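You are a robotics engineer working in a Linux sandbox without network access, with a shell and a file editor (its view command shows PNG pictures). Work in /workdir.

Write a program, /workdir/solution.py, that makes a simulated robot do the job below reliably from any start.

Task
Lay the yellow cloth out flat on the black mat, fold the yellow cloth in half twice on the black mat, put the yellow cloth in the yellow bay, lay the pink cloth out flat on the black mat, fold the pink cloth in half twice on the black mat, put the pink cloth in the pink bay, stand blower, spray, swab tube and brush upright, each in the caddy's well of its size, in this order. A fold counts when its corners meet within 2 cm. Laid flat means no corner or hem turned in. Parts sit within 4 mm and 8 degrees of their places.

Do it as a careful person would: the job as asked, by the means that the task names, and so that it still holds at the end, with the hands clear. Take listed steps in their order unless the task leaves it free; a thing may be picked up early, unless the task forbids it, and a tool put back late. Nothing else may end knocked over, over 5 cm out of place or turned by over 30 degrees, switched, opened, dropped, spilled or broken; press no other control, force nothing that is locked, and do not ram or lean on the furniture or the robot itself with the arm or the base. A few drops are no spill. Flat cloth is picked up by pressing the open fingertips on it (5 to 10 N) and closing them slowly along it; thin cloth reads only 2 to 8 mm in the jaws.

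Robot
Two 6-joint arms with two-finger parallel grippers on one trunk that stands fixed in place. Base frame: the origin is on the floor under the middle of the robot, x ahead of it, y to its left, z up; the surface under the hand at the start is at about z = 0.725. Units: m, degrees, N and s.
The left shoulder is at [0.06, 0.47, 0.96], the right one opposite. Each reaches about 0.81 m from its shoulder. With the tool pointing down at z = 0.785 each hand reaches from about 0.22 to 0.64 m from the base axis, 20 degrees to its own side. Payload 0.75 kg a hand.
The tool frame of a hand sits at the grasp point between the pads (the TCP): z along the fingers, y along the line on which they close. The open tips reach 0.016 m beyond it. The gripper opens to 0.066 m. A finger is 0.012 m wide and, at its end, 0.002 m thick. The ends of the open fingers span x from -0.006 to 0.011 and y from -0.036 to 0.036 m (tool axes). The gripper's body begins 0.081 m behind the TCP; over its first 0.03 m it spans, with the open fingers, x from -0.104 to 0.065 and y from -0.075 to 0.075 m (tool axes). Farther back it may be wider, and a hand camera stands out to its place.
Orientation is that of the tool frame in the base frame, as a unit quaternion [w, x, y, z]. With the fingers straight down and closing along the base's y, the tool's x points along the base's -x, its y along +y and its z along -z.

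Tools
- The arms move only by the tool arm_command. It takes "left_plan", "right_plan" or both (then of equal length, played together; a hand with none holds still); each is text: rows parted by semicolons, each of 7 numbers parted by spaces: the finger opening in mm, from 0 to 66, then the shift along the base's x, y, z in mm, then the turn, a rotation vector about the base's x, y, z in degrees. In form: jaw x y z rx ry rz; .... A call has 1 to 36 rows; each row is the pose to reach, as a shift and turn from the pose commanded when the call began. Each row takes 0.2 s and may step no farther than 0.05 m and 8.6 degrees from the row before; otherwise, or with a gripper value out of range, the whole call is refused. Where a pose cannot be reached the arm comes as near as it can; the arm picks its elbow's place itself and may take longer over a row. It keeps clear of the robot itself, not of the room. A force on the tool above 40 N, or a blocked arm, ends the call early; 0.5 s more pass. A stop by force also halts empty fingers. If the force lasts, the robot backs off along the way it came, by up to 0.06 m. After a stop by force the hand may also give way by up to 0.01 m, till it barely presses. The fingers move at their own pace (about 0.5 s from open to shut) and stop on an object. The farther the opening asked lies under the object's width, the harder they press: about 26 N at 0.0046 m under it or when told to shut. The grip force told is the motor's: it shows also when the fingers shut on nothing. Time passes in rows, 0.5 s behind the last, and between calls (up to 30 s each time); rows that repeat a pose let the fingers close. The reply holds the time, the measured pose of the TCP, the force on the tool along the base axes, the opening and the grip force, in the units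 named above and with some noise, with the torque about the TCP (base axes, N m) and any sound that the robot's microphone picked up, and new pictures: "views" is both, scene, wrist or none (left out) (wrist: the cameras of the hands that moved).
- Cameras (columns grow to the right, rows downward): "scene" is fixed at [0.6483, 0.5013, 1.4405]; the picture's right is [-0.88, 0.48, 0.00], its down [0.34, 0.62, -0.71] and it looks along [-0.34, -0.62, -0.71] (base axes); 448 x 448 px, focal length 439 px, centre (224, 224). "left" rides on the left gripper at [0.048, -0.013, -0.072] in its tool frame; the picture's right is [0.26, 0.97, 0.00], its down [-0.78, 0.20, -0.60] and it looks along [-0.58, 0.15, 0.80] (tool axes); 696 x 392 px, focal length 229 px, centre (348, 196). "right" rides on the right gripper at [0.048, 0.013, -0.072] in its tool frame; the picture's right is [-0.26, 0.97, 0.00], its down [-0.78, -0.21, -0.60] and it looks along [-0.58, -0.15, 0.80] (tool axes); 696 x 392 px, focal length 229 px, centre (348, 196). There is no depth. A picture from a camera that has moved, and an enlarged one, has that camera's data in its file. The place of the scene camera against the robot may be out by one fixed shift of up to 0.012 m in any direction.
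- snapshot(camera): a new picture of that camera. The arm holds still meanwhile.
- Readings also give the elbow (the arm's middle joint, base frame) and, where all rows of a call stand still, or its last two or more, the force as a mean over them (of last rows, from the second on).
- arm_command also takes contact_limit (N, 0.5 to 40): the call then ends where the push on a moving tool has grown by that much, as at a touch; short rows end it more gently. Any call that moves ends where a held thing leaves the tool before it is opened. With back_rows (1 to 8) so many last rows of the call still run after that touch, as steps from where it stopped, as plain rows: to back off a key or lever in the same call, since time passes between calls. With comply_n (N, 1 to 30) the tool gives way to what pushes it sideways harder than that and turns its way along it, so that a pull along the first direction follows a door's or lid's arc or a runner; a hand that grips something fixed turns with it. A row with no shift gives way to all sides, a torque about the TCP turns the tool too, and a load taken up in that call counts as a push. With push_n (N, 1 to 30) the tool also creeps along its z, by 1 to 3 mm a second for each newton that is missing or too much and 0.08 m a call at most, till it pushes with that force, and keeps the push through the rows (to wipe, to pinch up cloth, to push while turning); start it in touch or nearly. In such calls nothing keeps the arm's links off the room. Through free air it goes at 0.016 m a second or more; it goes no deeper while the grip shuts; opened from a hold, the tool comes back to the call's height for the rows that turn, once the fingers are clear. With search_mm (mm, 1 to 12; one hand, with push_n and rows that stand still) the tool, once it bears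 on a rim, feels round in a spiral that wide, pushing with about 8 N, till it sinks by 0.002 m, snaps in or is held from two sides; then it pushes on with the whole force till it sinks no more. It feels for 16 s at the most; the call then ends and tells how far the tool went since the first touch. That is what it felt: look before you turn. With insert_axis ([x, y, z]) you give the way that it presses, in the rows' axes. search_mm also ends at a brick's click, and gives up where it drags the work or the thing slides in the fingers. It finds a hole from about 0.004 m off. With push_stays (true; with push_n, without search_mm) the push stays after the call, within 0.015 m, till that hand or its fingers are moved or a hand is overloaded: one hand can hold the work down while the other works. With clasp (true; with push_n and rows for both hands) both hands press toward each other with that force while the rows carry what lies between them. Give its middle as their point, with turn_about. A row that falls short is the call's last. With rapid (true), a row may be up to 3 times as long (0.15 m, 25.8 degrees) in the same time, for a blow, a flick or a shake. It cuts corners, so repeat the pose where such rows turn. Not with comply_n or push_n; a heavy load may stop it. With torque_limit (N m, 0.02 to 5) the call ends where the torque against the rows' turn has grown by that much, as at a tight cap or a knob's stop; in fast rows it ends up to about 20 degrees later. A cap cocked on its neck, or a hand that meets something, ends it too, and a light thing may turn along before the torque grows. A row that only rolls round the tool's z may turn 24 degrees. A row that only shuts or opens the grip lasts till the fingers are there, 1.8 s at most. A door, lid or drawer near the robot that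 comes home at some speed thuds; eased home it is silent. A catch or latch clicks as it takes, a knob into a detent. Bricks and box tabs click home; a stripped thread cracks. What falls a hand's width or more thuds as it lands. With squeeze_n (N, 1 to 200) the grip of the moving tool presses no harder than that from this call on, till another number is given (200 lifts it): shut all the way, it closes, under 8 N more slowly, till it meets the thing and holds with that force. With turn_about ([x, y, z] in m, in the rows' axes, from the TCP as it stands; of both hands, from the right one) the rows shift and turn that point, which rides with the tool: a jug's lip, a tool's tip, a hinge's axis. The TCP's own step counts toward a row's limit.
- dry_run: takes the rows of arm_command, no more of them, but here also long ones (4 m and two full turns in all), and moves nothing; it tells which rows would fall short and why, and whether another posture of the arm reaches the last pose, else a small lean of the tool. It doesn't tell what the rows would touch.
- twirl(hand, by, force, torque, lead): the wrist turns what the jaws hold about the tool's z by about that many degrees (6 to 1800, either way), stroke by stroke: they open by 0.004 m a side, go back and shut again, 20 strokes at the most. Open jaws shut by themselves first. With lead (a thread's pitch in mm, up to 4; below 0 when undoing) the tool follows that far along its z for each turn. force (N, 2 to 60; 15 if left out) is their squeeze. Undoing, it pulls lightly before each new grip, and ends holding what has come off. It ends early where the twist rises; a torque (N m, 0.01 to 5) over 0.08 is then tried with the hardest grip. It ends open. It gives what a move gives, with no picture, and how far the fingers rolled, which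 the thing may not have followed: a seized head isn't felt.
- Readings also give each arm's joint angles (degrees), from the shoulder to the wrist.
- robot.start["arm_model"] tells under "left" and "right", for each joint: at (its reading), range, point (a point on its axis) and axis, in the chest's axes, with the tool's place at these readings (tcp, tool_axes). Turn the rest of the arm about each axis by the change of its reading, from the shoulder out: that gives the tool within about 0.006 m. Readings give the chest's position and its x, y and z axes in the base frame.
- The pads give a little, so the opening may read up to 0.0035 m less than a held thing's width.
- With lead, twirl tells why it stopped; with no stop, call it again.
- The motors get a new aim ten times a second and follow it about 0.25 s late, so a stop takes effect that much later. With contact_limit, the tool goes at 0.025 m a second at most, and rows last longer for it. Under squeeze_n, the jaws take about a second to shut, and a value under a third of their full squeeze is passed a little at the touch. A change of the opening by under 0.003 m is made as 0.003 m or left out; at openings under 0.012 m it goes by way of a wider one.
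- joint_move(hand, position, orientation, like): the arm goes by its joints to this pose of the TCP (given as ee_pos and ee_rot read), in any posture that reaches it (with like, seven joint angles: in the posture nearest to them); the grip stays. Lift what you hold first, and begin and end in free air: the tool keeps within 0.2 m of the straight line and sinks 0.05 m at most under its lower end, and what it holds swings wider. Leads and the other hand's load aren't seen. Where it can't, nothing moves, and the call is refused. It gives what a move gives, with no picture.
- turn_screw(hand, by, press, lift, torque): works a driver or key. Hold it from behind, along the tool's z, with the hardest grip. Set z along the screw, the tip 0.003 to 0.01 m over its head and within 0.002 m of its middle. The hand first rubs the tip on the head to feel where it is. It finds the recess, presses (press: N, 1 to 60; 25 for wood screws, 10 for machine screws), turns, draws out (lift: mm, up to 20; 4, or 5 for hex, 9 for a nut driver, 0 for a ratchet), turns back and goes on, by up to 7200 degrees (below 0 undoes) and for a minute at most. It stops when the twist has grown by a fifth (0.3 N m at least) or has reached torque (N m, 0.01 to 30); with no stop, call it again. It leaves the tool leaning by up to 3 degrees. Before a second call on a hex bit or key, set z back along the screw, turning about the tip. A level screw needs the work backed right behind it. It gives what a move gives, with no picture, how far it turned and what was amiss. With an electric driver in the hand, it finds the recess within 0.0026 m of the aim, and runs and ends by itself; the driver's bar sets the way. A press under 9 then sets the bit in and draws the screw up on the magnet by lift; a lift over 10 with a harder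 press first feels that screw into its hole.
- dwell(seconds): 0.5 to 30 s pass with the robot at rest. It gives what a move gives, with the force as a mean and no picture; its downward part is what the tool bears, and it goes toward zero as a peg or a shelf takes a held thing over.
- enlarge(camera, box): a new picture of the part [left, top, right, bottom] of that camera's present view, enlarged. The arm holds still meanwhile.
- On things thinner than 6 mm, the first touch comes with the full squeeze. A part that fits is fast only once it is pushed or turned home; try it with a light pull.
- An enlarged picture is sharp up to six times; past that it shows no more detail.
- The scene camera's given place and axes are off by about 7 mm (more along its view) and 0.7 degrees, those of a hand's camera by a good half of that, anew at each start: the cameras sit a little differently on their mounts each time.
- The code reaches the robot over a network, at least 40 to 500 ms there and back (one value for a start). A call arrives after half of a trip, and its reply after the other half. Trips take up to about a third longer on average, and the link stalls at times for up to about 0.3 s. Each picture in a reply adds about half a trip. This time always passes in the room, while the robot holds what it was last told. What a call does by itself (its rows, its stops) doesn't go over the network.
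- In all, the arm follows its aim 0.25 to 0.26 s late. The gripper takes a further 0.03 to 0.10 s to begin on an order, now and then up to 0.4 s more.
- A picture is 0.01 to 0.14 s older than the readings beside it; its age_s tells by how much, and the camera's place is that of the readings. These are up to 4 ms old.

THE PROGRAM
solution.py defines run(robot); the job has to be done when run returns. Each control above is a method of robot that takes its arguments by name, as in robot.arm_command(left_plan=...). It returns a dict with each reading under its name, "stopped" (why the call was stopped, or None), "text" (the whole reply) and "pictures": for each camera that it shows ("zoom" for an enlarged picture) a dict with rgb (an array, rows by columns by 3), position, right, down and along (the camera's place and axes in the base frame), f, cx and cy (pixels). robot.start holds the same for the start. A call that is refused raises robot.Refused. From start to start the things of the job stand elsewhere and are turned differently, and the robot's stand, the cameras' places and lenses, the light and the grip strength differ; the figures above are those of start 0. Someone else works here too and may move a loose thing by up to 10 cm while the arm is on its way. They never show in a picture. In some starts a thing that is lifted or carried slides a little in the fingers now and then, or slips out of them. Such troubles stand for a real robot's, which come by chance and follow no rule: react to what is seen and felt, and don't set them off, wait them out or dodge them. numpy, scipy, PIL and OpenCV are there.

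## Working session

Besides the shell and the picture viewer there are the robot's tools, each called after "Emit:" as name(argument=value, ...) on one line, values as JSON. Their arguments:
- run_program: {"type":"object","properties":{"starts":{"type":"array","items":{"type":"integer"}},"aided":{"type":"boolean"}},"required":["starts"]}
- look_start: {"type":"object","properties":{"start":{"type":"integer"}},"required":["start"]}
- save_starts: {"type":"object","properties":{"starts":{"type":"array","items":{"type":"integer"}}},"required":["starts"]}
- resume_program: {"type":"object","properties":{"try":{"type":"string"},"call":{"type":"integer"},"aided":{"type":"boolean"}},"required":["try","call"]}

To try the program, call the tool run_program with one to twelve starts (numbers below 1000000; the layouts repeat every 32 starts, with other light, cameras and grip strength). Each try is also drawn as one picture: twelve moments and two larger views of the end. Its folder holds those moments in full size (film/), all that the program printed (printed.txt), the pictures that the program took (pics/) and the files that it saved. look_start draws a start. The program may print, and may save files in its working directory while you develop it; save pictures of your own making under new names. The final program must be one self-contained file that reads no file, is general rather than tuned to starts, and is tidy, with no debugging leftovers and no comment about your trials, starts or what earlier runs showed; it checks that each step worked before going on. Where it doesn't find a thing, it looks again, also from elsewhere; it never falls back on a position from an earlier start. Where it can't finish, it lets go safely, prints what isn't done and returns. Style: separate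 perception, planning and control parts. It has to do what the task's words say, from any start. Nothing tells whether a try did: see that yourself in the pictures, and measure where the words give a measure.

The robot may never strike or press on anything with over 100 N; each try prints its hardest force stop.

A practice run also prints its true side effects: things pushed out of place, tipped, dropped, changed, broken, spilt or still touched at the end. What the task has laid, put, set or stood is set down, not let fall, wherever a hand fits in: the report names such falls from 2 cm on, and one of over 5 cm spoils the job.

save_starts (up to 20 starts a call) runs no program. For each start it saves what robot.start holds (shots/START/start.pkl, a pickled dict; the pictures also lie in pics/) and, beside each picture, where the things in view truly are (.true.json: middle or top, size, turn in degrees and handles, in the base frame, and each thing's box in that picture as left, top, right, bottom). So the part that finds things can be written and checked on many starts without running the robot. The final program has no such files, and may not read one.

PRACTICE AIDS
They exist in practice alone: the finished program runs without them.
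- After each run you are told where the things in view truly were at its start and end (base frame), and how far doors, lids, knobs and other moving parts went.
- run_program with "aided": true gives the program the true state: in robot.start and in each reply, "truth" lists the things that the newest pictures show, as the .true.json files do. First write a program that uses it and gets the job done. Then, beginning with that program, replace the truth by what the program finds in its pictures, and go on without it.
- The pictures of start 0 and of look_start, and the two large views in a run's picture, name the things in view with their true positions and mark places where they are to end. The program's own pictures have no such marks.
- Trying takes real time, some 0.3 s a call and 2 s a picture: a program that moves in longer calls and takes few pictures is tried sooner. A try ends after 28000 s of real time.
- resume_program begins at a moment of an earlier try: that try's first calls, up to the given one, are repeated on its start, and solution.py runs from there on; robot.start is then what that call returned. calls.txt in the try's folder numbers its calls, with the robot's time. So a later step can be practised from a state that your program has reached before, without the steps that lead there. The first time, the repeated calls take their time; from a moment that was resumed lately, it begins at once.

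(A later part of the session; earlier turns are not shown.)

```bash
cd /workdir; wc -l src/*.py; cat src/e_job2.py
```

```text
   188 src/a_geometry.py
   284 src/b_perception.py
   168 src/b_perception2.py
   221 src/b_perception3.py
    91 src/c_planning.py
   477 src/c_planning2.py
   103 src/c_planning3.py
   293 src/d_control.py
    56 src/e_job.py
   290 src/e_job2.py
   221 src/e_job3.py
    24 src/f_run.py
  2416 total


# --------------------------------------------------------------------------------------
# The job: one cloth
# --------------------------------------------------------------------------------------
class ClothJob:
    """Lays one cloth flat, folds it twice and puts it in its bay, looking after each move."""

    MOVES = 30

    def __init__(self, rig, colour):
        self.rig, self.colour = rig, colour
        self.table = Table(rig.kinematics, rig.calibration.place("mat"), rig.calibration.place("caddy"), np.zeros((0, 2)))
        self.bay = self.table.caddy.apply(at_height(BAY_CENTRES[colour], 0.0))[:2]
        self.history, self.expected = History(), None

    def silhouette(self, view, grid, colour):
        return cloth_silhouette(view, colour, grid, barred=over_caddy(self.table.caddy, grid.points(0.0), 0.003))

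    def places_to_look(self):
        """Where the cloth should be, then where the scene camera shows it, then all over the table."""
        if self.expected is not None:
            yield self.expected
        self.rig.rest(*HANDS)
        shape = self.silhouette(self.rig.look("scene"), Grid(np.array([0.15, -0.6]), np.array([0.8, 0.55]), 0.002), self.colour)
        if shape:
            yield shape.centre
        yield from (self.table.on_mat(0.0, y) for y in (0.0, 0.25, 0.45))

    def find(self, cover=0.16):
        """The cloth's silhouette, from a viewpoint that shows all of it."""
        for centre in self.places_to_look():
            best = None
            for attempt in range(3):
                hand = "left" if centre[1] > (0.08 if attempt < 2 else -0.05) else "right"
                view, grid = self.rig.survey(hand, centre, cover + 0.02 * attempt, 0.07)
                shape = self.silhouette(view, grid, self.colour)
                if shape is None:
                    break
                shape.view = view  #dbg
                best = min(best or shape, shape, key=lambda found: found.hidden)
                if shape.hidden < 0.015:
                    break
                dbg("hidden", shape.hidden); draw(shape, view, "hidden")  #dbg
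                centre = (shape.rim.min(axis=0) + shape.rim.max(axis=0)) / 2
            if best:
                other = self.silhouette(view, grid, next(colour for colour in BAY_CENTRES if colour != self.colour))
                self.table.other_cloth = other.rim if other else self.table.other_cloth
                self.expected = best.centre
                report(self, best); checkpoint(self, 'see')  #dbg
                return best
        raise Unfinished(f"the {self.colour} cloth was not found")

    def lies_square(self, quad):
        """Whether the cloth lies open on the mat with straight hems, whatever its very corners do."""
        dbg("quad", mm(quad.lengths), "dent bulge blunt skew margin", mm([quad.dent, quad.bulge, quad.blunt, quad.skew, quad.margin_on(self.table.mat, MAT_SIZE)]), mm(quad.blunts))  #dbg
        return (np.all(np.abs(quad.lengths - CLOTH_SIDE) < 0.013) and quad.skew < 0.02 and quad.dent < 0.009
                and quad.blunt < 0.03 and quad.margin_on(self.table.mat, MAT_SIZE) > 0)

    def smooth_corners(self, sheet):
        """Strokes out the corners that are curled in. Gives the sheet as it then lies."""
        plans = [smoothing(self.table, sheet, corner) for corner in np.flatnonzero(sheet.blunts > 0.007)]
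        for hand, stroke in filter(None, plans):
            show(sheet.shape, "smooth", {hand: stroke}); offsets(self, sheet, "before")  #dbg
            if self.rig.touch({hand: stroke}):
                self.rig.stroke({hand: stroke}, 64.0, [*np.linspace(0.125, 1, 8), 1.0])
            self.rig.withdraw([hand])
        return Quad(self.find()) if any(plans) else sheet

    def lay_flat(self):
        """Spreads the cloth by ever better corners till it lies flat on the mat."""
        best_area, idle, tolerance = 0.0, 0, 0.011
        for _ in range(self.MOVES):
            sheet = Quad(self.find())
            if self.lies_square(sheet):
                sheet = self.smooth_corners(sheet)
                offsets(self, sheet, "square")  #dbg
                if self.lies_square(sheet) and sheet.blunt < tolerance:
                    return sheet
                tolerance += 0.004
            shape = sheet.shape
            best_area, idle = (shape.area, 0) if shape.area > best_area + 0.003 else (best_area, idle + 1)
            stuck = idle > 3 and shape.area < 0.8 * CLOTH_SIDE ** 2
            spread = None if stuck else plan_spread(self.table, shape, self.history)
            if spread:
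                show(shape, "spread", spread.grasps, spread.handles)  #dbg
                self.spread(spread)
                continue
            drag = plan_drag(self.table, shape, self.history)
            if drag is None:
                raise Unfinished(f"the {self.colour} cloth is out of reach")
            show(shape, "drag", {drag.hand: drag.grasp}, {drag.hand: drag.handle})  #dbg
            self.drag(drag)
            best_area, idle = 0.0, 0
        raise Unfinished(f"the {self.colour} cloth could not be laid flat")

    def take(self, grasps, handles):
        """Takes hold and lifts a little. If a hand is empty, lets go again and notes where."""
        rig = self.rig
        if len(rig.take(grasps)) == len(grasps):
            rig.shift({hand: 0.025 * UP for hand in grasps}, speed=0.08)
            state(rig, grasps, "lifted")  #dbg
        empty = [hand for hand in grasps if hand not in rig.holding(grasps) or rig.jaw[hand] > 0]
        if empty:
            dbg("MISSED", empty)  #dbg
            self.history.missed += [handles[hand].point for hand in empty]
            rig.let_go(grasps)
        return not empty

    def set_down(self, hands):
        """After a move was cut short: lowers whatever the hands hold on to the table."""
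        rig = self.rig
        dbg("SET DOWN")  #dbg
        ends = {hand: rig.pose(hand) for hand in hands}
        aside = at_height(self.table.on_mat(0.0, 0.05) - np.mean([pose.tip[:2] for pose in ends.values()], axis=0), 0.0)
        for height in (max(0.82, *(pose.tip[2] for pose in ends.values())), MAT_Z + 0.035):
            rig.follow({hand: leaning_into_reach(rig.kinematics[hand], tip_pose(at_height(pose.tip + aside, height), pose.R))
                        for hand, pose in ends.items()}, speed=0.12)
        rig.let_go(hands)
        self.history, self.expected = History(), self.table.on_mat(0.0, 0.05)

    def drag(self, plan):
        rig, hand = self.rig, plan.hand
        if not self.take({hand: plan.grasp}, {hand: plan.handle}):
            return
        if rig.pursue({hand: plan.rise}, pause=2) or rig.pursue({hand: plan.lay}):
            return self.set_down([hand])
        rig.let_go([hand])
        start, end = plan.rise[-1].tip[:2], plan.lay[-1].tip[:2]
        self.history = History(unit(start - end), [end] * int(plan.handle.merit > 0.9))
        self.expected = end + 0.15 * self.history.trail

    def tauten(self, span, now):
        """Draws the hands apart till the cloth between them is taut. Gives its length, or None."""
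        rig, now = self.rig, now.copy()
        length = span_state({hand: rig.pose(hand) for hand in HANDS})[4]
        for step in range(10):
            now[4] += 0.022
            stop = rig.follow(span.paths([now]), speed=0.07, pause=1)
            before, length = length, span_state({hand: rig.pose(hand) for hand in HANDS})[4]
            pull = (rig.force("right") - rig.force("left"))[:2] @ direction(now[3])
            dbg("tauten", mm([now[4], length, length - before]), round(pull, 1))  #dbg
            if stop or len(rig.holding(HANDS)) < 2 or length > 0.34:
                break
            if pull > 16 or step and length - before < 0.01:
                return length - 0.004
        return None

    def spread(self, plan):
        rig, span = self.rig, plan.span
        if not self.take(plan.grasps, plan.handles):
            return
        *up, hanging = rise(self.table, {hand: rig.pose(hand) for hand in HANDS}, plan.neat)
        if rig.pursue(span.paths([*up, hanging])):
            return self.set_down(HANDS)
        taut = self.tauten(span, hanging)
        length = taut or span_state({hand: rig.pose(hand) for hand in HANDS})[4]
        neat = plan.neat and taut is not None and 0.17 < taut < 0.24
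        start, *lay = (mat_lay if neat else outward_lay)(self.table, length)
        state(rig, HANDS, "taut neat %s" % neat)  #dbg
        if rig.pursue(span.paths(between([*hanging[:4], length, 0.0], start, 3)), pause=3):
            return self.set_down(HANDS)
        if neat:
            rig.settle(HANDS, 0.002, 2, (0, 0, 1))
            state(rig, HANDS, "level")  #dbg
        if rig.pursue(span.paths(lay), speed=0.15, pause=1):
            return self.set_down(HANDS)
        state(rig, HANDS, "laid")  #dbg
        ends = [rig.pose(hand).tip[:2] for hand in HANDS if plan.handles[hand].merit > 0.9]
        if neat:
            self.sweep_off(span, lay[-1])
        else:
            rig.let_go(HANDS)
        self.history = History(unit(start[:2] - lay[-1][:2]), ends, doubled=taut is not None and taut > 0.255, laid_neatly=neat)
        self.expected = lay[-1][:2] + 0.115 * self.history.trail

    def sweep_off(self, span, now):
        """Opens the hands a little and goes on, so that the trailing fingers lay down what was held."""
        onward = np.array([*left_of(direction(now[3])), 0.0, 0.0, 0.0, 0.0])
        self.rig.grip({hand: 18.0 for hand in HANDS})
        self.rig.follow(span.paths([now + 0.03 * onward + [0, 0, 0.002, 0, 0, 0],
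                                    now + 0.04 * onward + [0, 0, 0.05, 0, 0.03, -now[5]]]), speed=0.08)
        self.rig.withdraw(HANDS)

    def fold_lengthwise(self, sheet):
        """Lifts the cloth by the middles of its side hems and trails it on to the mat, doubled."""
        rig = self.rig
        plan = plan_first_fold(self.table, sheet, self.bay)
        if plan is None:
            return None
        grasps, span, end = plan
        show(sheet.shape, "fold1", grasps)  #dbg
        if len(rig.take(grasps)) < 2:
            rig.let_go(HANDS)
            return None
        up, lay = first_fold_states(span_state({hand: rig.pose(hand) for hand in HANDS}), end)
        if rig.pursue(span.paths(up), speed=0.1, pause=2) or rig.pursue(span.paths(lay), speed=0.1, pause=1):
            self.set_down(HANDS)
            return None
        state(rig, HANDS, "laid")  #dbg
        self.sweep_off(span, lay[-1])
        self.expected = lay[-1][:2] + [0.055, 0.0]
        strip = Quad(self.find(0.14))
        dbg("strip", mm(strip.lengths), "dent bulge blunt skew margin", mm([strip.dent, strip.bulge, strip.blunt, strip.skew, strip.margin_on(self.table.mat, MAT_SIZE)]))  #dbg
        show(strip.shape, "strip", {}); offsets(self, strip, "strip"); checkpoint(self, "strip")  #dbg
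        return strip

    def lift_end(self, strip, aside):
        """Lifts the strip's right end. Gives the grasp and where it shut if both layers came up,
        else puts the end back."""
        rig, hand = self.rig, "right"
        inward = strip.inward(0)
        edge = strip.rim_at(0, aside)
        grasp = next(iter(spatulas(rig.kinematics[hand], at_height(edge, MAT_Z), inward, 0.028, sink=0.3)), None)
        if grasp is None:
            return None
        if not rig.take({hand: grasp}):
            rig.let_go([hand])
            return None
        held = rig.pose(hand).tip[:2]
        lifted = held_pose(rig.kinematics[hand], edge + 0.036 * inward, MAT_Z + 0.035, grasp.yaw, inward, 20)
        rig.pursue({hand: [lifted]}, speed=0.1, pause=1)
        view = rig.look_at(hand, [at_height(edge + offset, z) for offset in itertools.product((-0.03, 0.03), (-0.02, 0.06)) for z in (MAT_Z, lifted.tip[2])])
        bare = bare_stretch(view, self.colour, edge, inward)
        dsave("lift2", view); dimg("lift2", cv2.resize(np.clip(view.rgb * 1.5, 0, 255).astype(np.uint8), (400, 300))); dbg("lift2 opening", grasp.opening, "bare", mm(bare), "width", mm(rig.width(hand)))  #dbg
        if bare > 0.025 and rig.holding([hand]):
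            return grasp, held
        rig.put_back({hand: grasp})
        return None

    def fold_across(self, strip):
        """Turns the strip's right half over on to its left half."""
        rig, hand = self.rig, "right"
        for aside in (0.0, 0.013, -0.013):
            hold = self.lift_end(strip, aside)
            if hold:
                break
            strip = Quad(self.find(0.14))
            show(strip.shape, "again", {}); offsets(self, strip, "again")  #dbg
        else:
            return None
        along = unit(strip.middle_of(2) - strip.middle_of(0))
        grasp, held = hold
        end = strip.middle_of(2) - 0.021 * along + (held - strip.middle_of(0)) @ left_of(along) * left_of(along)
        dbg("fold2 held", mm(held - strip.middle_of(0)), "end", mm(end))  #dbg
        arc, sweep = second_fold_paths(rig.kinematics[hand], grasp, held, end)
        if rig.pursue({hand: arc}, speed=0.1, pause=1):
            self.set_down([hand])
            return None
        rig.settle([hand], 0.003, 2)
        state(rig, [hand], "laid")  #dbg
        rig.grip({hand: 18.0})
        rig.follow({hand: sweep}, speed=0.08)
        self.expected = strip.centre + 0.06 * along
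        packet = Quad(self.find(0.1))
        dbg("packet", mm(packet.lengths), "dent bulge blunt skew margin", mm([packet.dent, packet.bulge, packet.blunt, packet.skew, packet.margin_on(self.table.mat, MAT_SIZE)]))  #dbg
        show(packet.shape, "packet", {}); offsets(self, packet, "packet"); checkpoint(self, "packet")  #dbg
        return packet

    def stow(self, packet):
        """Draws the folded cloth by its fold, low over the caddy's wall, into its bay."""
        rig, hand = self.rig, "right"
        arm = rig.kinematics[hand]
        grasp = next(iter(scoops(arm, at_height(packet.middle_of(0), MAT_Z), packet.inward(0), 42.0, 12.0)), None)
        if grasp is None or not rig.take({hand: grasp}):
            rig.let_go([hand])
            return False
        way, sweep = stowing_paths(arm, grasp, rig.pose(hand).tip[:2], self.bay, self.table.caddy)
        if rig.pursue({hand: way}, speed=0.08, pause=1):
            self.set_down([hand])
            return False
        rig.settle([hand], 0.003, 2)
        state(rig, [hand], "laid")  #dbg
        rig.grip({hand: 22.0})
        rig.follow({hand: sweep}, speed=0.06)
        view, grid = rig.survey(hand, self.bay, 0.085, 0.02, (0.3,))
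        dimg("bay", grid.sample(view, view.rgb, 0.735)[0]); dsave("bay", (view, grid, dict(_ST["truth"]))); spread_of(self.colour); checkpoint(self, "bay")  #dbg
        return True

    def do(self):
        _ST["cloth"] = self.colour  #dbg
        for _ in range(3):
            sheet = self.lay_flat()
            checkpoint(self, "flat")  #dbg
            strip = self.fold_lengthwise(sheet)
            packet = strip and self.fold_across(strip)
            if packet and self.stow(packet):
                return
            self.history = History(doubled=True)
        raise Unfinished(f"the {self.colour} cloth could not be folded and put in its bay")
```

```bash
cd /workdir; cat src/c_planning2.py
```

```text
# --------------------------------------------------------------------------------------
# Planning: taking hold of cloth
# --------------------------------------------------------------------------------------
SIDES = {"left": 1, "right": -1}


def tilted(pose, toward, degrees):
    """The pose with its fingertips kept in place and pointing more toward a direction."""
    return tip_pose(pose.tip, turn(-np.radians(degrees) * at_height(left_of(toward), 0.0)) @ pose.R)


def leaning_into_reach(arm, pose):
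    """The pose with its fingertips kept in place, leaning outward as far as it takes."""
    for lean in range(0, 70, 2):
        leaning = tilted(pose, direction(radial(arm, pose.tip)), lean)
        if arm.inverse(leaning)[1] > 0.016:
            break
    return leaning


def rolled(arm, pose, toward, degrees):
    """The pose tilted by up to so many degrees, as far as the wrist stays well bent and off the trunk."""
    for tilt in np.linspace(0, degrees, 9)[1:] if degrees else ():
        if arm.inverse(tilted(pose, toward, tilt))[0][4] < np.radians(15) or arm.off_trunk(tilted(pose, toward, tilt)) < 0.001:
            return tilted(pose, toward, tilt - degrees / 8)
    return tilted(pose, toward, degrees)


def can_follow(arm, poses):
    """Whether the arm reaches all the poses, one after the other without unwinding a joint."""
    angles = np.array([arm.inverse(pose)[0] for pose in poses])
    return all(arm.reaches(pose, 0.008) for pose in poses) and np.abs(np.diff(angles, axis=0)).max() < np.radians(100)


def between(start, end, count):
    """So many even steps from one list of numbers to another, without the start."""
    return list(np.linspace(np.asarray(start, float), np.asarray(end, float), count + 1)[1:])


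@dataclass
class Grasp:
    """The open fingertips press on at `pose` and go on by `slide`; the tool goes by `drift`
    while they shut."""

    pose: Pose
    yaw: float
    opening: float
    drift: np.ndarray
    force: float
    cost: float
    slide: np.ndarray = field(default_factory=lambda: np.zeros(3))

    @property
    def shut(self):
        return self.pose.shifted(self.slide + self.drift)

    @property
    def fingertips(self):
        return self.pose.tip[:2] + np.outer([-1, 1], self.pose.R[:2, 1]) * self.opening / 2000


def grasps_at(arm, tip, closing, opening, tilt, drift, force, cost=0.0):
    """The ways to set both fingertips down round `tip`, closing along a direction."""
    found = []
    for yaw in heading(closing) + np.array([90, -90]):
        twist = abs(wrap(yaw - radial(arm, tip)))
        poses = ((lean, tilted(tip_pose(tip, tool_axes(yaw, lean if twist < 100 else -0.7 * lean)), closing, tilt))
                 for lean in range(0, 41, 4))
        poses = ((lean, pose) for lean, pose in poses if arm.reaches(pose) and arm.reaches(pose.shifted(drift + 0.04 * UP)))
        found += [Grasp(pose, yaw, opening, drift, force, cost + (lean / 40) ** 2 + (twist / 150) ** 2)
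                  for lean, pose in itertools.islice(poses, 0, 7, 3)]
    return sorted(found, key=lambda grasp: grasp.cost)


def scoops(arm, edge, inward, opening=42.0, tilt=12.0, cost=0.0, beside=0.005, drift=0.01):
    """Grasps of all the layers at an edge: the outer fingertip comes down beside it and
    pushes it up against the inner one."""
    middle = edge + at_height((opening / 2000 - beside) * inward, opening / 2000 * np.sin(np.radians(tilt)))
    return grasps_at(arm, middle, inward, opening, tilt, at_height(drift * inward, edge[2] - middle[2]), 6.0, cost)


def spatulas(arm, edge, onward, depth, opening=24.0, sink=1.0, cost=0.0, beside=0.006, tilt=42.0):
    """Grasps that leave no crease: the lower fingertip of the tilted hand comes down beside an
    edge and slides under it. While it shuts, the hand may sink to keep that fingertip down."""
    ahead, high = opening / 2000 * direction(tilt)
    grasps = grasps_at(arm, edge + at_height((ahead - beside) * onward, high), onward, opening, tilt,
                       at_height((0.006 - ahead) * onward, -sink * high), 4.0, cost)
    grasps = [replace(grasp, slide=at_height((beside + depth - 0.006) * onward, 0.0)) for grasp in grasps]
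    return [grasp for grasp in grasps if abs(grasp.pose.R[2, 0]) < 0.08 and arm.reaches(grasp.shut)]


def pinches(arm, middle, closing, opening=40.0, cost=0.0):
    """Grasps of the top layer alone: both fingertips press on it and raise a ridge."""
    return grasps_at(arm, middle, closing, opening, 0.0, np.zeros(3), 8.0, cost)


@dataclass
class Span:
    """Two hands that hold the ends of a line. A state of it is: x, y and z of its middle,
    its heading from right to left, its length, and the fingers' roll toward its right."""

    arms: dict
    twists: dict
    pitches: dict = field(default_factory=dict)

    def poses(self, state):
        x, y, z, bearing, length, roll = state
        along = direction(bearing)
        for pitch in range(0, 41, 6):
            poses = {}
            for hand, side in SIDES.items():
                axes = tool_axes(bearing + self.twists[hand], max(pitch, self.pitches.get(hand, 0)), heading(-side * along))
                pose = tip_pose(np.array([x, y, z]) + at_height(side * length / 2 * along, 0.0), axes)
                poses[hand] = leaning_into_reach(self.arms[hand], rolled(self.arms[hand], pose, -left_of(along), roll))
            if hands_gap(*poses.values()) > 0.015:
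                break
        return poses

    def paths(self, states):
        poses = [self.poses(state) for state in states]
        return {hand: [pair[hand] for pair in poses] for hand in HANDS}

    def can_follow(self, grasps, states):
        paths = self.paths(states)
        return (all(can_follow(self.arms[hand], [grasps[hand].shut] + paths[hand]) for hand in HANDS)
                and all(hands_gap(*pair) > 0.005 for pair in zip(*paths.values())))


def span_state(poses):
    """The state of the line between the fingertips at these poses."""
    across = (poses["left"].tip - poses["right"].tip)[:2]
    return np.array([*(poses["left"].tip + poses["right"].tip) / 2, 90 + wrap(heading(across) - 90), norm(across), 0.0])


def grasp_pairs(options):
    """Pairs of grasps that keep the hands clear of each other, the handiest first."""
    for pair in sorted(itertools.product(options["left"], options["right"]), key=lambda pair: pair[0].cost + pair[1].cost):
        if all(hands_gap(*(grasp.pose.toward(grasp.shut, share) for grasp in pair)) > 0.01 for share in (0, 1)):
            yield dict(zip(HANDS, pair))


# --------------------------------------------------------------------------------------
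# Planning: opening a crumpled cloth
# --------------------------------------------------------------------------------------
@dataclass
class Table:
    """What the cloth's plans need to know of the place of work."""

    arms: dict
    mat: Pose
    caddy: Pose
    other_cloth: np.ndarray

    def surface(self, place):
        on_mat = np.all(np.abs(self.mat.inverse().apply(at_height(place, 0.0))[:2]) < MAT_SIZE / 2)
        return at_height(place, MAT_Z if on_mat else TABLE_Z)

    def is_clear(self, grasp):
        """Whether the fingertips keep on the table and off the caddy and the other cloth."""
        return not any(tip[0] < self.on_mat(-0.17, 0.0)[0] or over_caddy(self.caddy, tip, 0.015)
                       or (np.linalg.norm(self.other_cloth - tip, axis=1) < 0.012).any() for tip in grasp.fingertips)

    def on_mat(self, x, y):
        """A place given from the mat's middle along its sides."""
        return self.mat.apply([x, y, 0.0])[:2]

    @property
    def lane(self):
        """The y of the free lane, between both arms, in which a cloth is opened."""
        ahead = self.other_cloth[self.other_cloth[:, 1] > self.mat.p[1], 1]
        return float(np.clip(ahead.min(initial=1.0) - 0.17, self.mat.p[1] + 0.04, 0.0))


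@dataclass
class Handle:
    """A place on a cloth's rim by which it may be taken."""

    point: np.ndarray
    inward: np.ndarray
    merit: float
    corner: Corner = None

    @property
    def is_square(self):
        return self.corner is not None and abs(self.corner.angle - 90) < 22 and self.corner.crookedness < 0.002


@dataclass
class History:
    """What the last moves tell of a cloth: which way it trailed, where true corners were let
    go, whether it may lie double, whether it was just laid on the mat by its near hem, and where
    a grasp came up empty."""

    trail: np.ndarray = None
    released: list = field(default_factory=list)
    doubled: bool = False
    laid_neatly: bool = False
    missed: list = field(default_factory=list)


def find_handles(shape, history):
    """The corners of the silhouette, by how likely each is a corner of the cloth, and plain
    places on its outer rim between them. What hung lowest, and so trailed, is a corner."""
    handles = []
    for corner in shape.corners:
        merit = 0.7 * np.exp(-((corner.angle - 90) / 25) ** 2 - (corner.crookedness / 0.003) ** 2) + 0.1
        if history.trail is not None:
            merit += 0.8 * np.exp((corner.point @ history.trail - shape.extent(history.trail)[1]) / 0.05)
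        merit += 0.5 * any(norm(corner.point - place) < 0.055 for place in history.released)
        square = corner.crookedness < 0.003
        handles.append(Handle(corner.point, corner.inward if square else shape.inward(corner.index), merit, corner))
    hull = cv2.convexHull((1000 * shape.rim).astype(np.float32))
    for index in range(0, len(shape.rim), 25):
        point = shape.rim[index]
        if cv2.pointPolygonTest(hull, tuple(1000 * point), True) < 5 and all(norm(point - h.point) > 0.02 for h in handles):
            handles.append(Handle(point, shape.inward(index), 0.0))
    for handle in handles:
        handle.merit -= 0.3 * sum(norm(handle.point - place) < 0.03 for place in history.missed)
    return handles


def handle_grasps(table, hand, shape, handle, history, toward=None):
    """Grasps by a handle, best on its side toward a place. They keep away from the very tip
    of a corner, which would stay curled from the crease."""
    arm, found = table.arms[hand], []
    if history.doubled != (sum(norm(handle.point - place) < 0.03 for place in history.missed) % 3 == 2):
        for swing in (0, -45, 45, -75, 75):
            target, closing = handle.point + 0.045 * handle.inward, direction(heading(handle.inward) + swing)
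            first, last = shape.section(target, closing, 0.07)
            if first < -0.022 and last > 0.022:
                found += pinches(arm, table.surface(target), closing, 36.0)
        return [grasp for grasp in found if table.is_clear(grasp)]
    index = int(np.linalg.norm(shape.rim - handle.point, axis=1).argmin())
    pointed = handle.corner is not None and handle.corner.angle < 135
    for run, swing in itertools.product((-38, 38) if pointed else (-30, 0, 30), (0, -30, 30)):
        site = (index + run) % len(shape.rim)
        aside = 0.0 if toward is None or not pointed else 1 - unit(shape.rim[site] - handle.point) @ unit(toward - handle.point)
        closing = direction(heading(shape.inward(site, 12)) + swing)
        found += scoops(arm, table.surface(shape.rim[site]), closing, cost=(swing / 60) ** 2 + 0.3 * aside)
    return [grasp for grasp in found if table.is_clear(grasp)]


def hem_direction(handle, other):
    """The direction of the straight hem that leads from a square corner toward another, or None."""
    if not handle.is_square:
        return None
    hem = max((handle.corner.ahead, handle.corner.behind), key=lambda way: way @ (other.point - handle.point))
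    return hem if hem @ unit(other.point - handle.point) > 0.85 else None


@dataclass
class Spread:
    """A plan to take a cloth by two places, draw it taut and lay it out."""

    handles: dict
    grasps: dict
    span: Span
    neat: bool


def hanging_state(table, length):
    return np.array([0.36, table.lane, MAT_Z + 0.3, 90.0, length, 0.0])


def rise(table, poses, neat=False):
    """The states from where the hands took hold up to where the cloth hangs free."""
    now = span_state(poses) + [0, 0, 0, 0, 0, 45 * neat]
    return between(now, hanging_state(table, now[4]), 4)


def outward_lay(table, length):
    """Trails the cloth out away from the robot, which leaves its lowest corners handy."""
    start = np.array([max(table.on_mat(-0.165, 0)[0], 0.27), table.lane, MAT_Z + 0.28, 90.0, length, 0.0])
    return [start] + between(start, [start[0] + 0.335, table.lane, MAT_Z + 0.022, 90.0, length, 0.0], 6)


def mat_lay(table, length):
    """Trails a cloth that hangs from one hem in toward the robot, square on the mat. Its lower
    hem touches down while the hands already move, so that it stays behind."""
    bearing, out = heading(table.mat.R[:, 1]), np.clip(0.43 - table.mat.p[0], 0.0, 0.01)
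    ways = [[*table.on_mat(x + out, 0.008 + 0.04 * x), MAT_Z + z, bearing, length, roll]
            for x, z, roll in ((0.18, 0.31, 0), (0.165, 0.262, 0), (0.115, 0.236, 0), (-0.115, 0.011, 40))]
    return [np.array(way) for way in ways[:-1]] + between(*ways[-2:], 6)


def hem_grasps(table, hand, shape, handle, hem, neat):
    """Grasps across a hem, as near to its end as it lies straight: neat ones or scoops."""
    arm, inward = table.arms[hand], left_of(hem) * np.sign(left_of(hem) @ handle.inward)
    for run in (0.021, 0.028, 0.035):
        inside = handle.point + run * hem + 0.02 * inward
        first, _ = shape.section(inside, inward, 0.04)
        if first < -0.014:
            edge = inside + first * inward
            found = [] if neat else scoops(arm, table.surface(edge), inward)
            for swing in np.radians((0, 12, 24, 34)) if neat else ():
                aslant = np.tan(swing)
                found += spatulas(arm, table.surface(edge - 0.018 * aslant * hem), unit(inward + aslant * hem), 0.022 / np.cos(swing),
                                  cost=swing ** 2, beside=0.006 + 0.008 * aslant)
            return [grasp for grasp in found if table.is_clear(grasp)]
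    return []


def hem_spread(table, shape, handles, history, neat=False):
    """A spread by the two ends of one hem, or None. A neat one is to end on the mat."""
    hems = {hand: hem_direction(handles[hand], handles[other]) for hand, other in zip(HANDS, HANDS[::-1])}
    if history.doubled or any(hem is None for hem in hems.values()):
        return None
    options = {hand: hem_grasps(table, hand, shape, handles[hand], hem, neat) for hand, hem in hems.items()}
    for grasps in itertools.islice(grasp_pairs(options), 4):
        twists = {hand: grasps[hand].yaw - heading(-side * hems[hand]) for hand, side in SIDES.items()}
        swings = {hand: wrap(twist, 180) for hand, twist in twists.items()}
        span = Span(table.arms, {hand: twists[hand] - swings[hand] for hand in HANDS}, {hand: abs(swings[hand]) for hand in HANDS})
        up = rise(table, {hand: grasp.shut for hand, grasp in grasps.items()}, neat)
        if all(span.can_follow(grasps, up + lay(table, 0.215)) for lay in (outward_lay, mat_lay)[:1 + neat]):
            return Spread(handles, grasps, span, neat)
    return None


def neat_spread(table, shape, handles, history):
    return None if history.laid_neatly else hem_spread(table, shape, handles, history, True)


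def rough_spread(table, shape, handles, history):
    options = {hand: handle_grasps(table, hand, shape, handles[hand], history, handles[other].point)
               for hand, other in zip(HANDS, HANDS[::-1])}
    for grasps in itertools.islice(grasp_pairs(options), 4):
        shut = {hand: grasp.shut for hand, grasp in grasps.items()}
        _, _, _, bearing, length, _ = span_state(shut)
        span = Span(table.arms, {hand: grasp.yaw - bearing for hand, grasp in grasps.items()})
        if span.can_follow(grasps, rise(table, shut) + outward_lay(table, length)):
            return Spread(handles, grasps, span, False)
    return None


def pair_merit(shape, one, other):
    """Best are two likely corners a side's length apart, with all the cloth on one side of them."""
    length = norm(one.point - other.point)
    offsets = (shape.rim - one.point) @ left_of(unit(other.point - one.point))
    beyond = min(offsets.max(), -offsets.min())
    return one.merit + other.merit - 8 * max(0.0, 0.23 - length) - 20 * max(0.0, length - 0.275) - 12 * beyond


def near_hem(shape):
    """The ends of the side toward the robot, if the cloth lies nearly open and that side is whole."""
    quad = Quad(shape)
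    if shape.area < 0.7 * CLOTH_SIDE ** 2 or abs(quad.lengths[3] - CLOTH_SIDE) > 0.02:
        return []
    corners = [Corner(quad.corners[k], unit(quad.sides[k]), -unit(quad.sides[k - 1]), 0.0, 0) for k in (3, 0)]
    return [{hand: Handle(corner.point, corner.inward, 1.0, corner) for hand, corner in zip(HANDS, corners)}]


def handle_pairs(shape, history):
    """Places for both hands, the most promising first."""
    pairs = [(pair_merit(shape, *pair), sorted(pair, key=lambda handle: -handle.point[1]))
             for pair in itertools.combinations(find_handles(shape, history), 2) if norm(pair[0].point - pair[1].point) > 0.15]
    return [dict(zip(HANDS, order)) for merit, pair in sorted(pairs, key=lambda entry: -entry[0])[:12] if merit > 0.6
            for order in [pair, pair[::-1]][:1 + (abs(unit(pair[0].point - pair[1].point)[1]) < 0.5)]]


def plan_spread(table, shape, history):
    """The most promising spread that the arms can do, by a hem if they can, or None."""
    pairs = handle_pairs(shape, history)
    tries = [*itertools.product((neat_spread, hem_spread), pairs[:6] + near_hem(shape)), *itertools.product([rough_spread], pairs)]
    for planner, handles in tries:
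        plan = planner(table, shape, handles, history)
        if plan:
            dbg("spread merit", [round(float(h.merit), 2) for h in handles.values()], planner.__name__)  #dbg
            return plan
    return None


@dataclass
class Drag:
    """A plan to hang a cloth from one hand and trail it out across the lane."""

    hand: str
    handle: Handle
    grasp: Grasp
    rise: list
    lay: list


def drag_by(table, hand, handle, grasp):
    arm, side = table.arms[hand], SIDES[hand]
    start = np.array([max(table.on_mat(-0.11, 0)[0], 0.32), table.lane - side * 0.21, MAT_Z + 0.35])
    end = np.array([start[0] + 0.12, table.lane + side * 0.18, MAT_Z + 0.022])
    first = radial(arm, grasp.shut.tip) + wrap(grasp.yaw - radial(arm, grasp.shut.tip))
    outward = radial(arm, (start + end) / 2)
    untwisted = wrap(first + heading(start - end) - heading(handle.inward) - outward)
    top = at_height(0.6 * grasp.shut.tip + 0.4 * start, start[2])
    for limit in (120, 80, 40):
        yaw = outward + np.clip(untwisted, -limit, limit)
        halfway = [*top, (first + yaw) / 2]
        rise, lay = ([leaning_into_reach(arm, tip_pose(way[:3], tool_axes(way[3]))) for way in ways] for ways in (
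            between([*grasp.shut.tip, first], halfway, 3) + between(halfway, [*start, yaw], 3),
            between([*start, yaw], [*end, yaw], 6)))
        if can_follow(arm, [grasp.shut] + rise + lay):
            return Drag(hand, handle, grasp, rise, lay)
    return None


def plan_drag(table, shape, history):
    """A drag by the likeliest corner that a hand can get, or None."""
    handles = sorted(find_handles(shape, history), key=lambda handle: -handle.merit - 3 * norm(handle.point - shape.centre))
    for handle in handles:
        options = [(hand, grasp) for hand in HANDS for grasp in handle_grasps(table, hand, shape, handle, history)]
        for hand, grasp in sorted(options, key=lambda option: option[1].cost)[:5]:
            plan = drag_by(table, hand, handle, grasp)
            if plan:
                return plan
    return None


# --------------------------------------------------------------------------------------
# Planning: folding and stowing
# --------------------------------------------------------------------------------------
def smoothing(table, sheet, corner):
    """A hand and its stroke that turns out a curled corner: one fingertip pins the cloth while
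    the other, opening, sweeps over the corner. None if neither hand can."""
    outward = unit(sheet.corners[corner] - sheet.centre)
    middle, drift = at_height(sheet.corners[corner] - 0.045 * outward, MAT_Z), at_height(0.035 * outward, 0.0014)
    options = [(hand, stroke) for hand in HANDS for stroke in grasps_at(table.arms[hand], middle, outward, 10.0, 3.0, drift, 7.0)]
    return min(options, key=lambda option: option[1].cost, default=None)


def first_fold_states(now, end):
    """From the pinch up, out, and in again low to `end`, the fold's place and heading."""
    length, outward = now[4], -left_of(direction(end[2]))
    up = now + [0, 0, 0.145, 0, 0.008, 0]
    start = np.array([*(end[:2] + 0.15 * outward), MAT_Z + 0.135, end[2], length + 0.008, 0.0])
    return between(now, up, 3) + between(up, start, 3), between(start, [*end[:2], MAT_Z + 0.014, end[2], length, 25.0], 6)


def plan_first_fold(table, sheet, bay):
    """Pinches at the middles of the side hems, and a place for the fold in line with the bay."""
    nearer = -0.0025 * sheet.inward(3)
    options = {hand: pinches(table.arms[hand], at_height(sheet.middle_of(side) + 0.021 * sheet.inward(side) + nearer, MAT_Z),
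                             unit(sheet.sides[side])) for hand, side in (("left", 2), ("right", 0))}
    in_line = table.mat.inverse().apply(at_height(bay, 0.0))[0] - 0.055
    for grasps in itertools.islice(grasp_pairs(options), 4):
        now = span_state({hand: grasp.shut for hand, grasp in grasps.items()})
        span = Span(table.arms, {hand: grasp.yaw - now[3] for hand, grasp in grasps.items()})
        for x in np.arange(np.clip(in_line, -0.11, -0.02), -0.12, -0.01):
            end = np.array([*table.on_mat(x, 0.016), heading(table.mat.R[:, 1])])
            if span.can_follow(grasps, sum(first_fold_states(now, end), [])):
                return grasps, span, end
    return None


def held_pose(arm, place, z, yaw, toward, tilt):
    return leaning_into_reach(arm, rolled(arm, tip_pose(at_height(place, z), tool_axes(yaw)), toward, tilt))


def second_fold_paths(arm, grasp, start, end):
    """The arc that turns the held edge over, and the sweep that lays it down."""
    along = unit(end - start)
    arc = [held_pose(arm, start + share * (end - start), MAT_Z + z, grasp.yaw, along, tilt) for share, z, tilt in (
        (0.25, 0.07, 4), (0.5, 0.1, 0), (0.75, 0.07, 0), (0.92, 0.035, 0), (1.0, 0.018, 0))]
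    return arc, [held_pose(arm, end + run * along, MAT_Z + z, grasp.yaw, along, 0) for run, z in ((0.035, 0.02), (0.043, 0.07))]


def stowing_paths(arm, grasp, start, bay, caddy):
    """The way of the held fold: over to the bay's line, over the wall and down at the bay's far
    side, the hand turning with the way; and the sweep that lays the fold down."""
    back = caddy.R[:2, 1]
    wall, end = bay + 0.09 * back, bay - 0.047 * back
    run, aside = (start - wall) @ back, (start - wall) - (start - wall) @ back * back
    shares = np.linspace(1, 0, 7)[1:]
    places = [wall + share * run * back + aside * np.sin(share * np.pi / 2) ** 3 for share in shares] + [bay + 0.03 * back, end + 0.008 * back, end]
    heights = [*np.interp(shares, (0, 0.3, 1), (0.052, 0.045, 0.012)), 0.05, 0.044, 0.022]
    trailing = [unit(before - place) for before, place in zip([start] + places, places)]
    twist = wrap(grasp.yaw - heading(grasp.drift))
    way = [held_pose(arm, place, MAT_Z + z, heading(unit(trail + back)) + twist, back, 12) for place, z, trail in zip(places, heights, trailing)]
    return way, [held_pose(arm, end - run * back, MAT_Z + z, heading(back) + twist, back, tilt)
                 for run, z, tilt in ((0.015, 0.026, 8), (0.03, 0.038, 4), (0.03, 0.09, 0))]
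```

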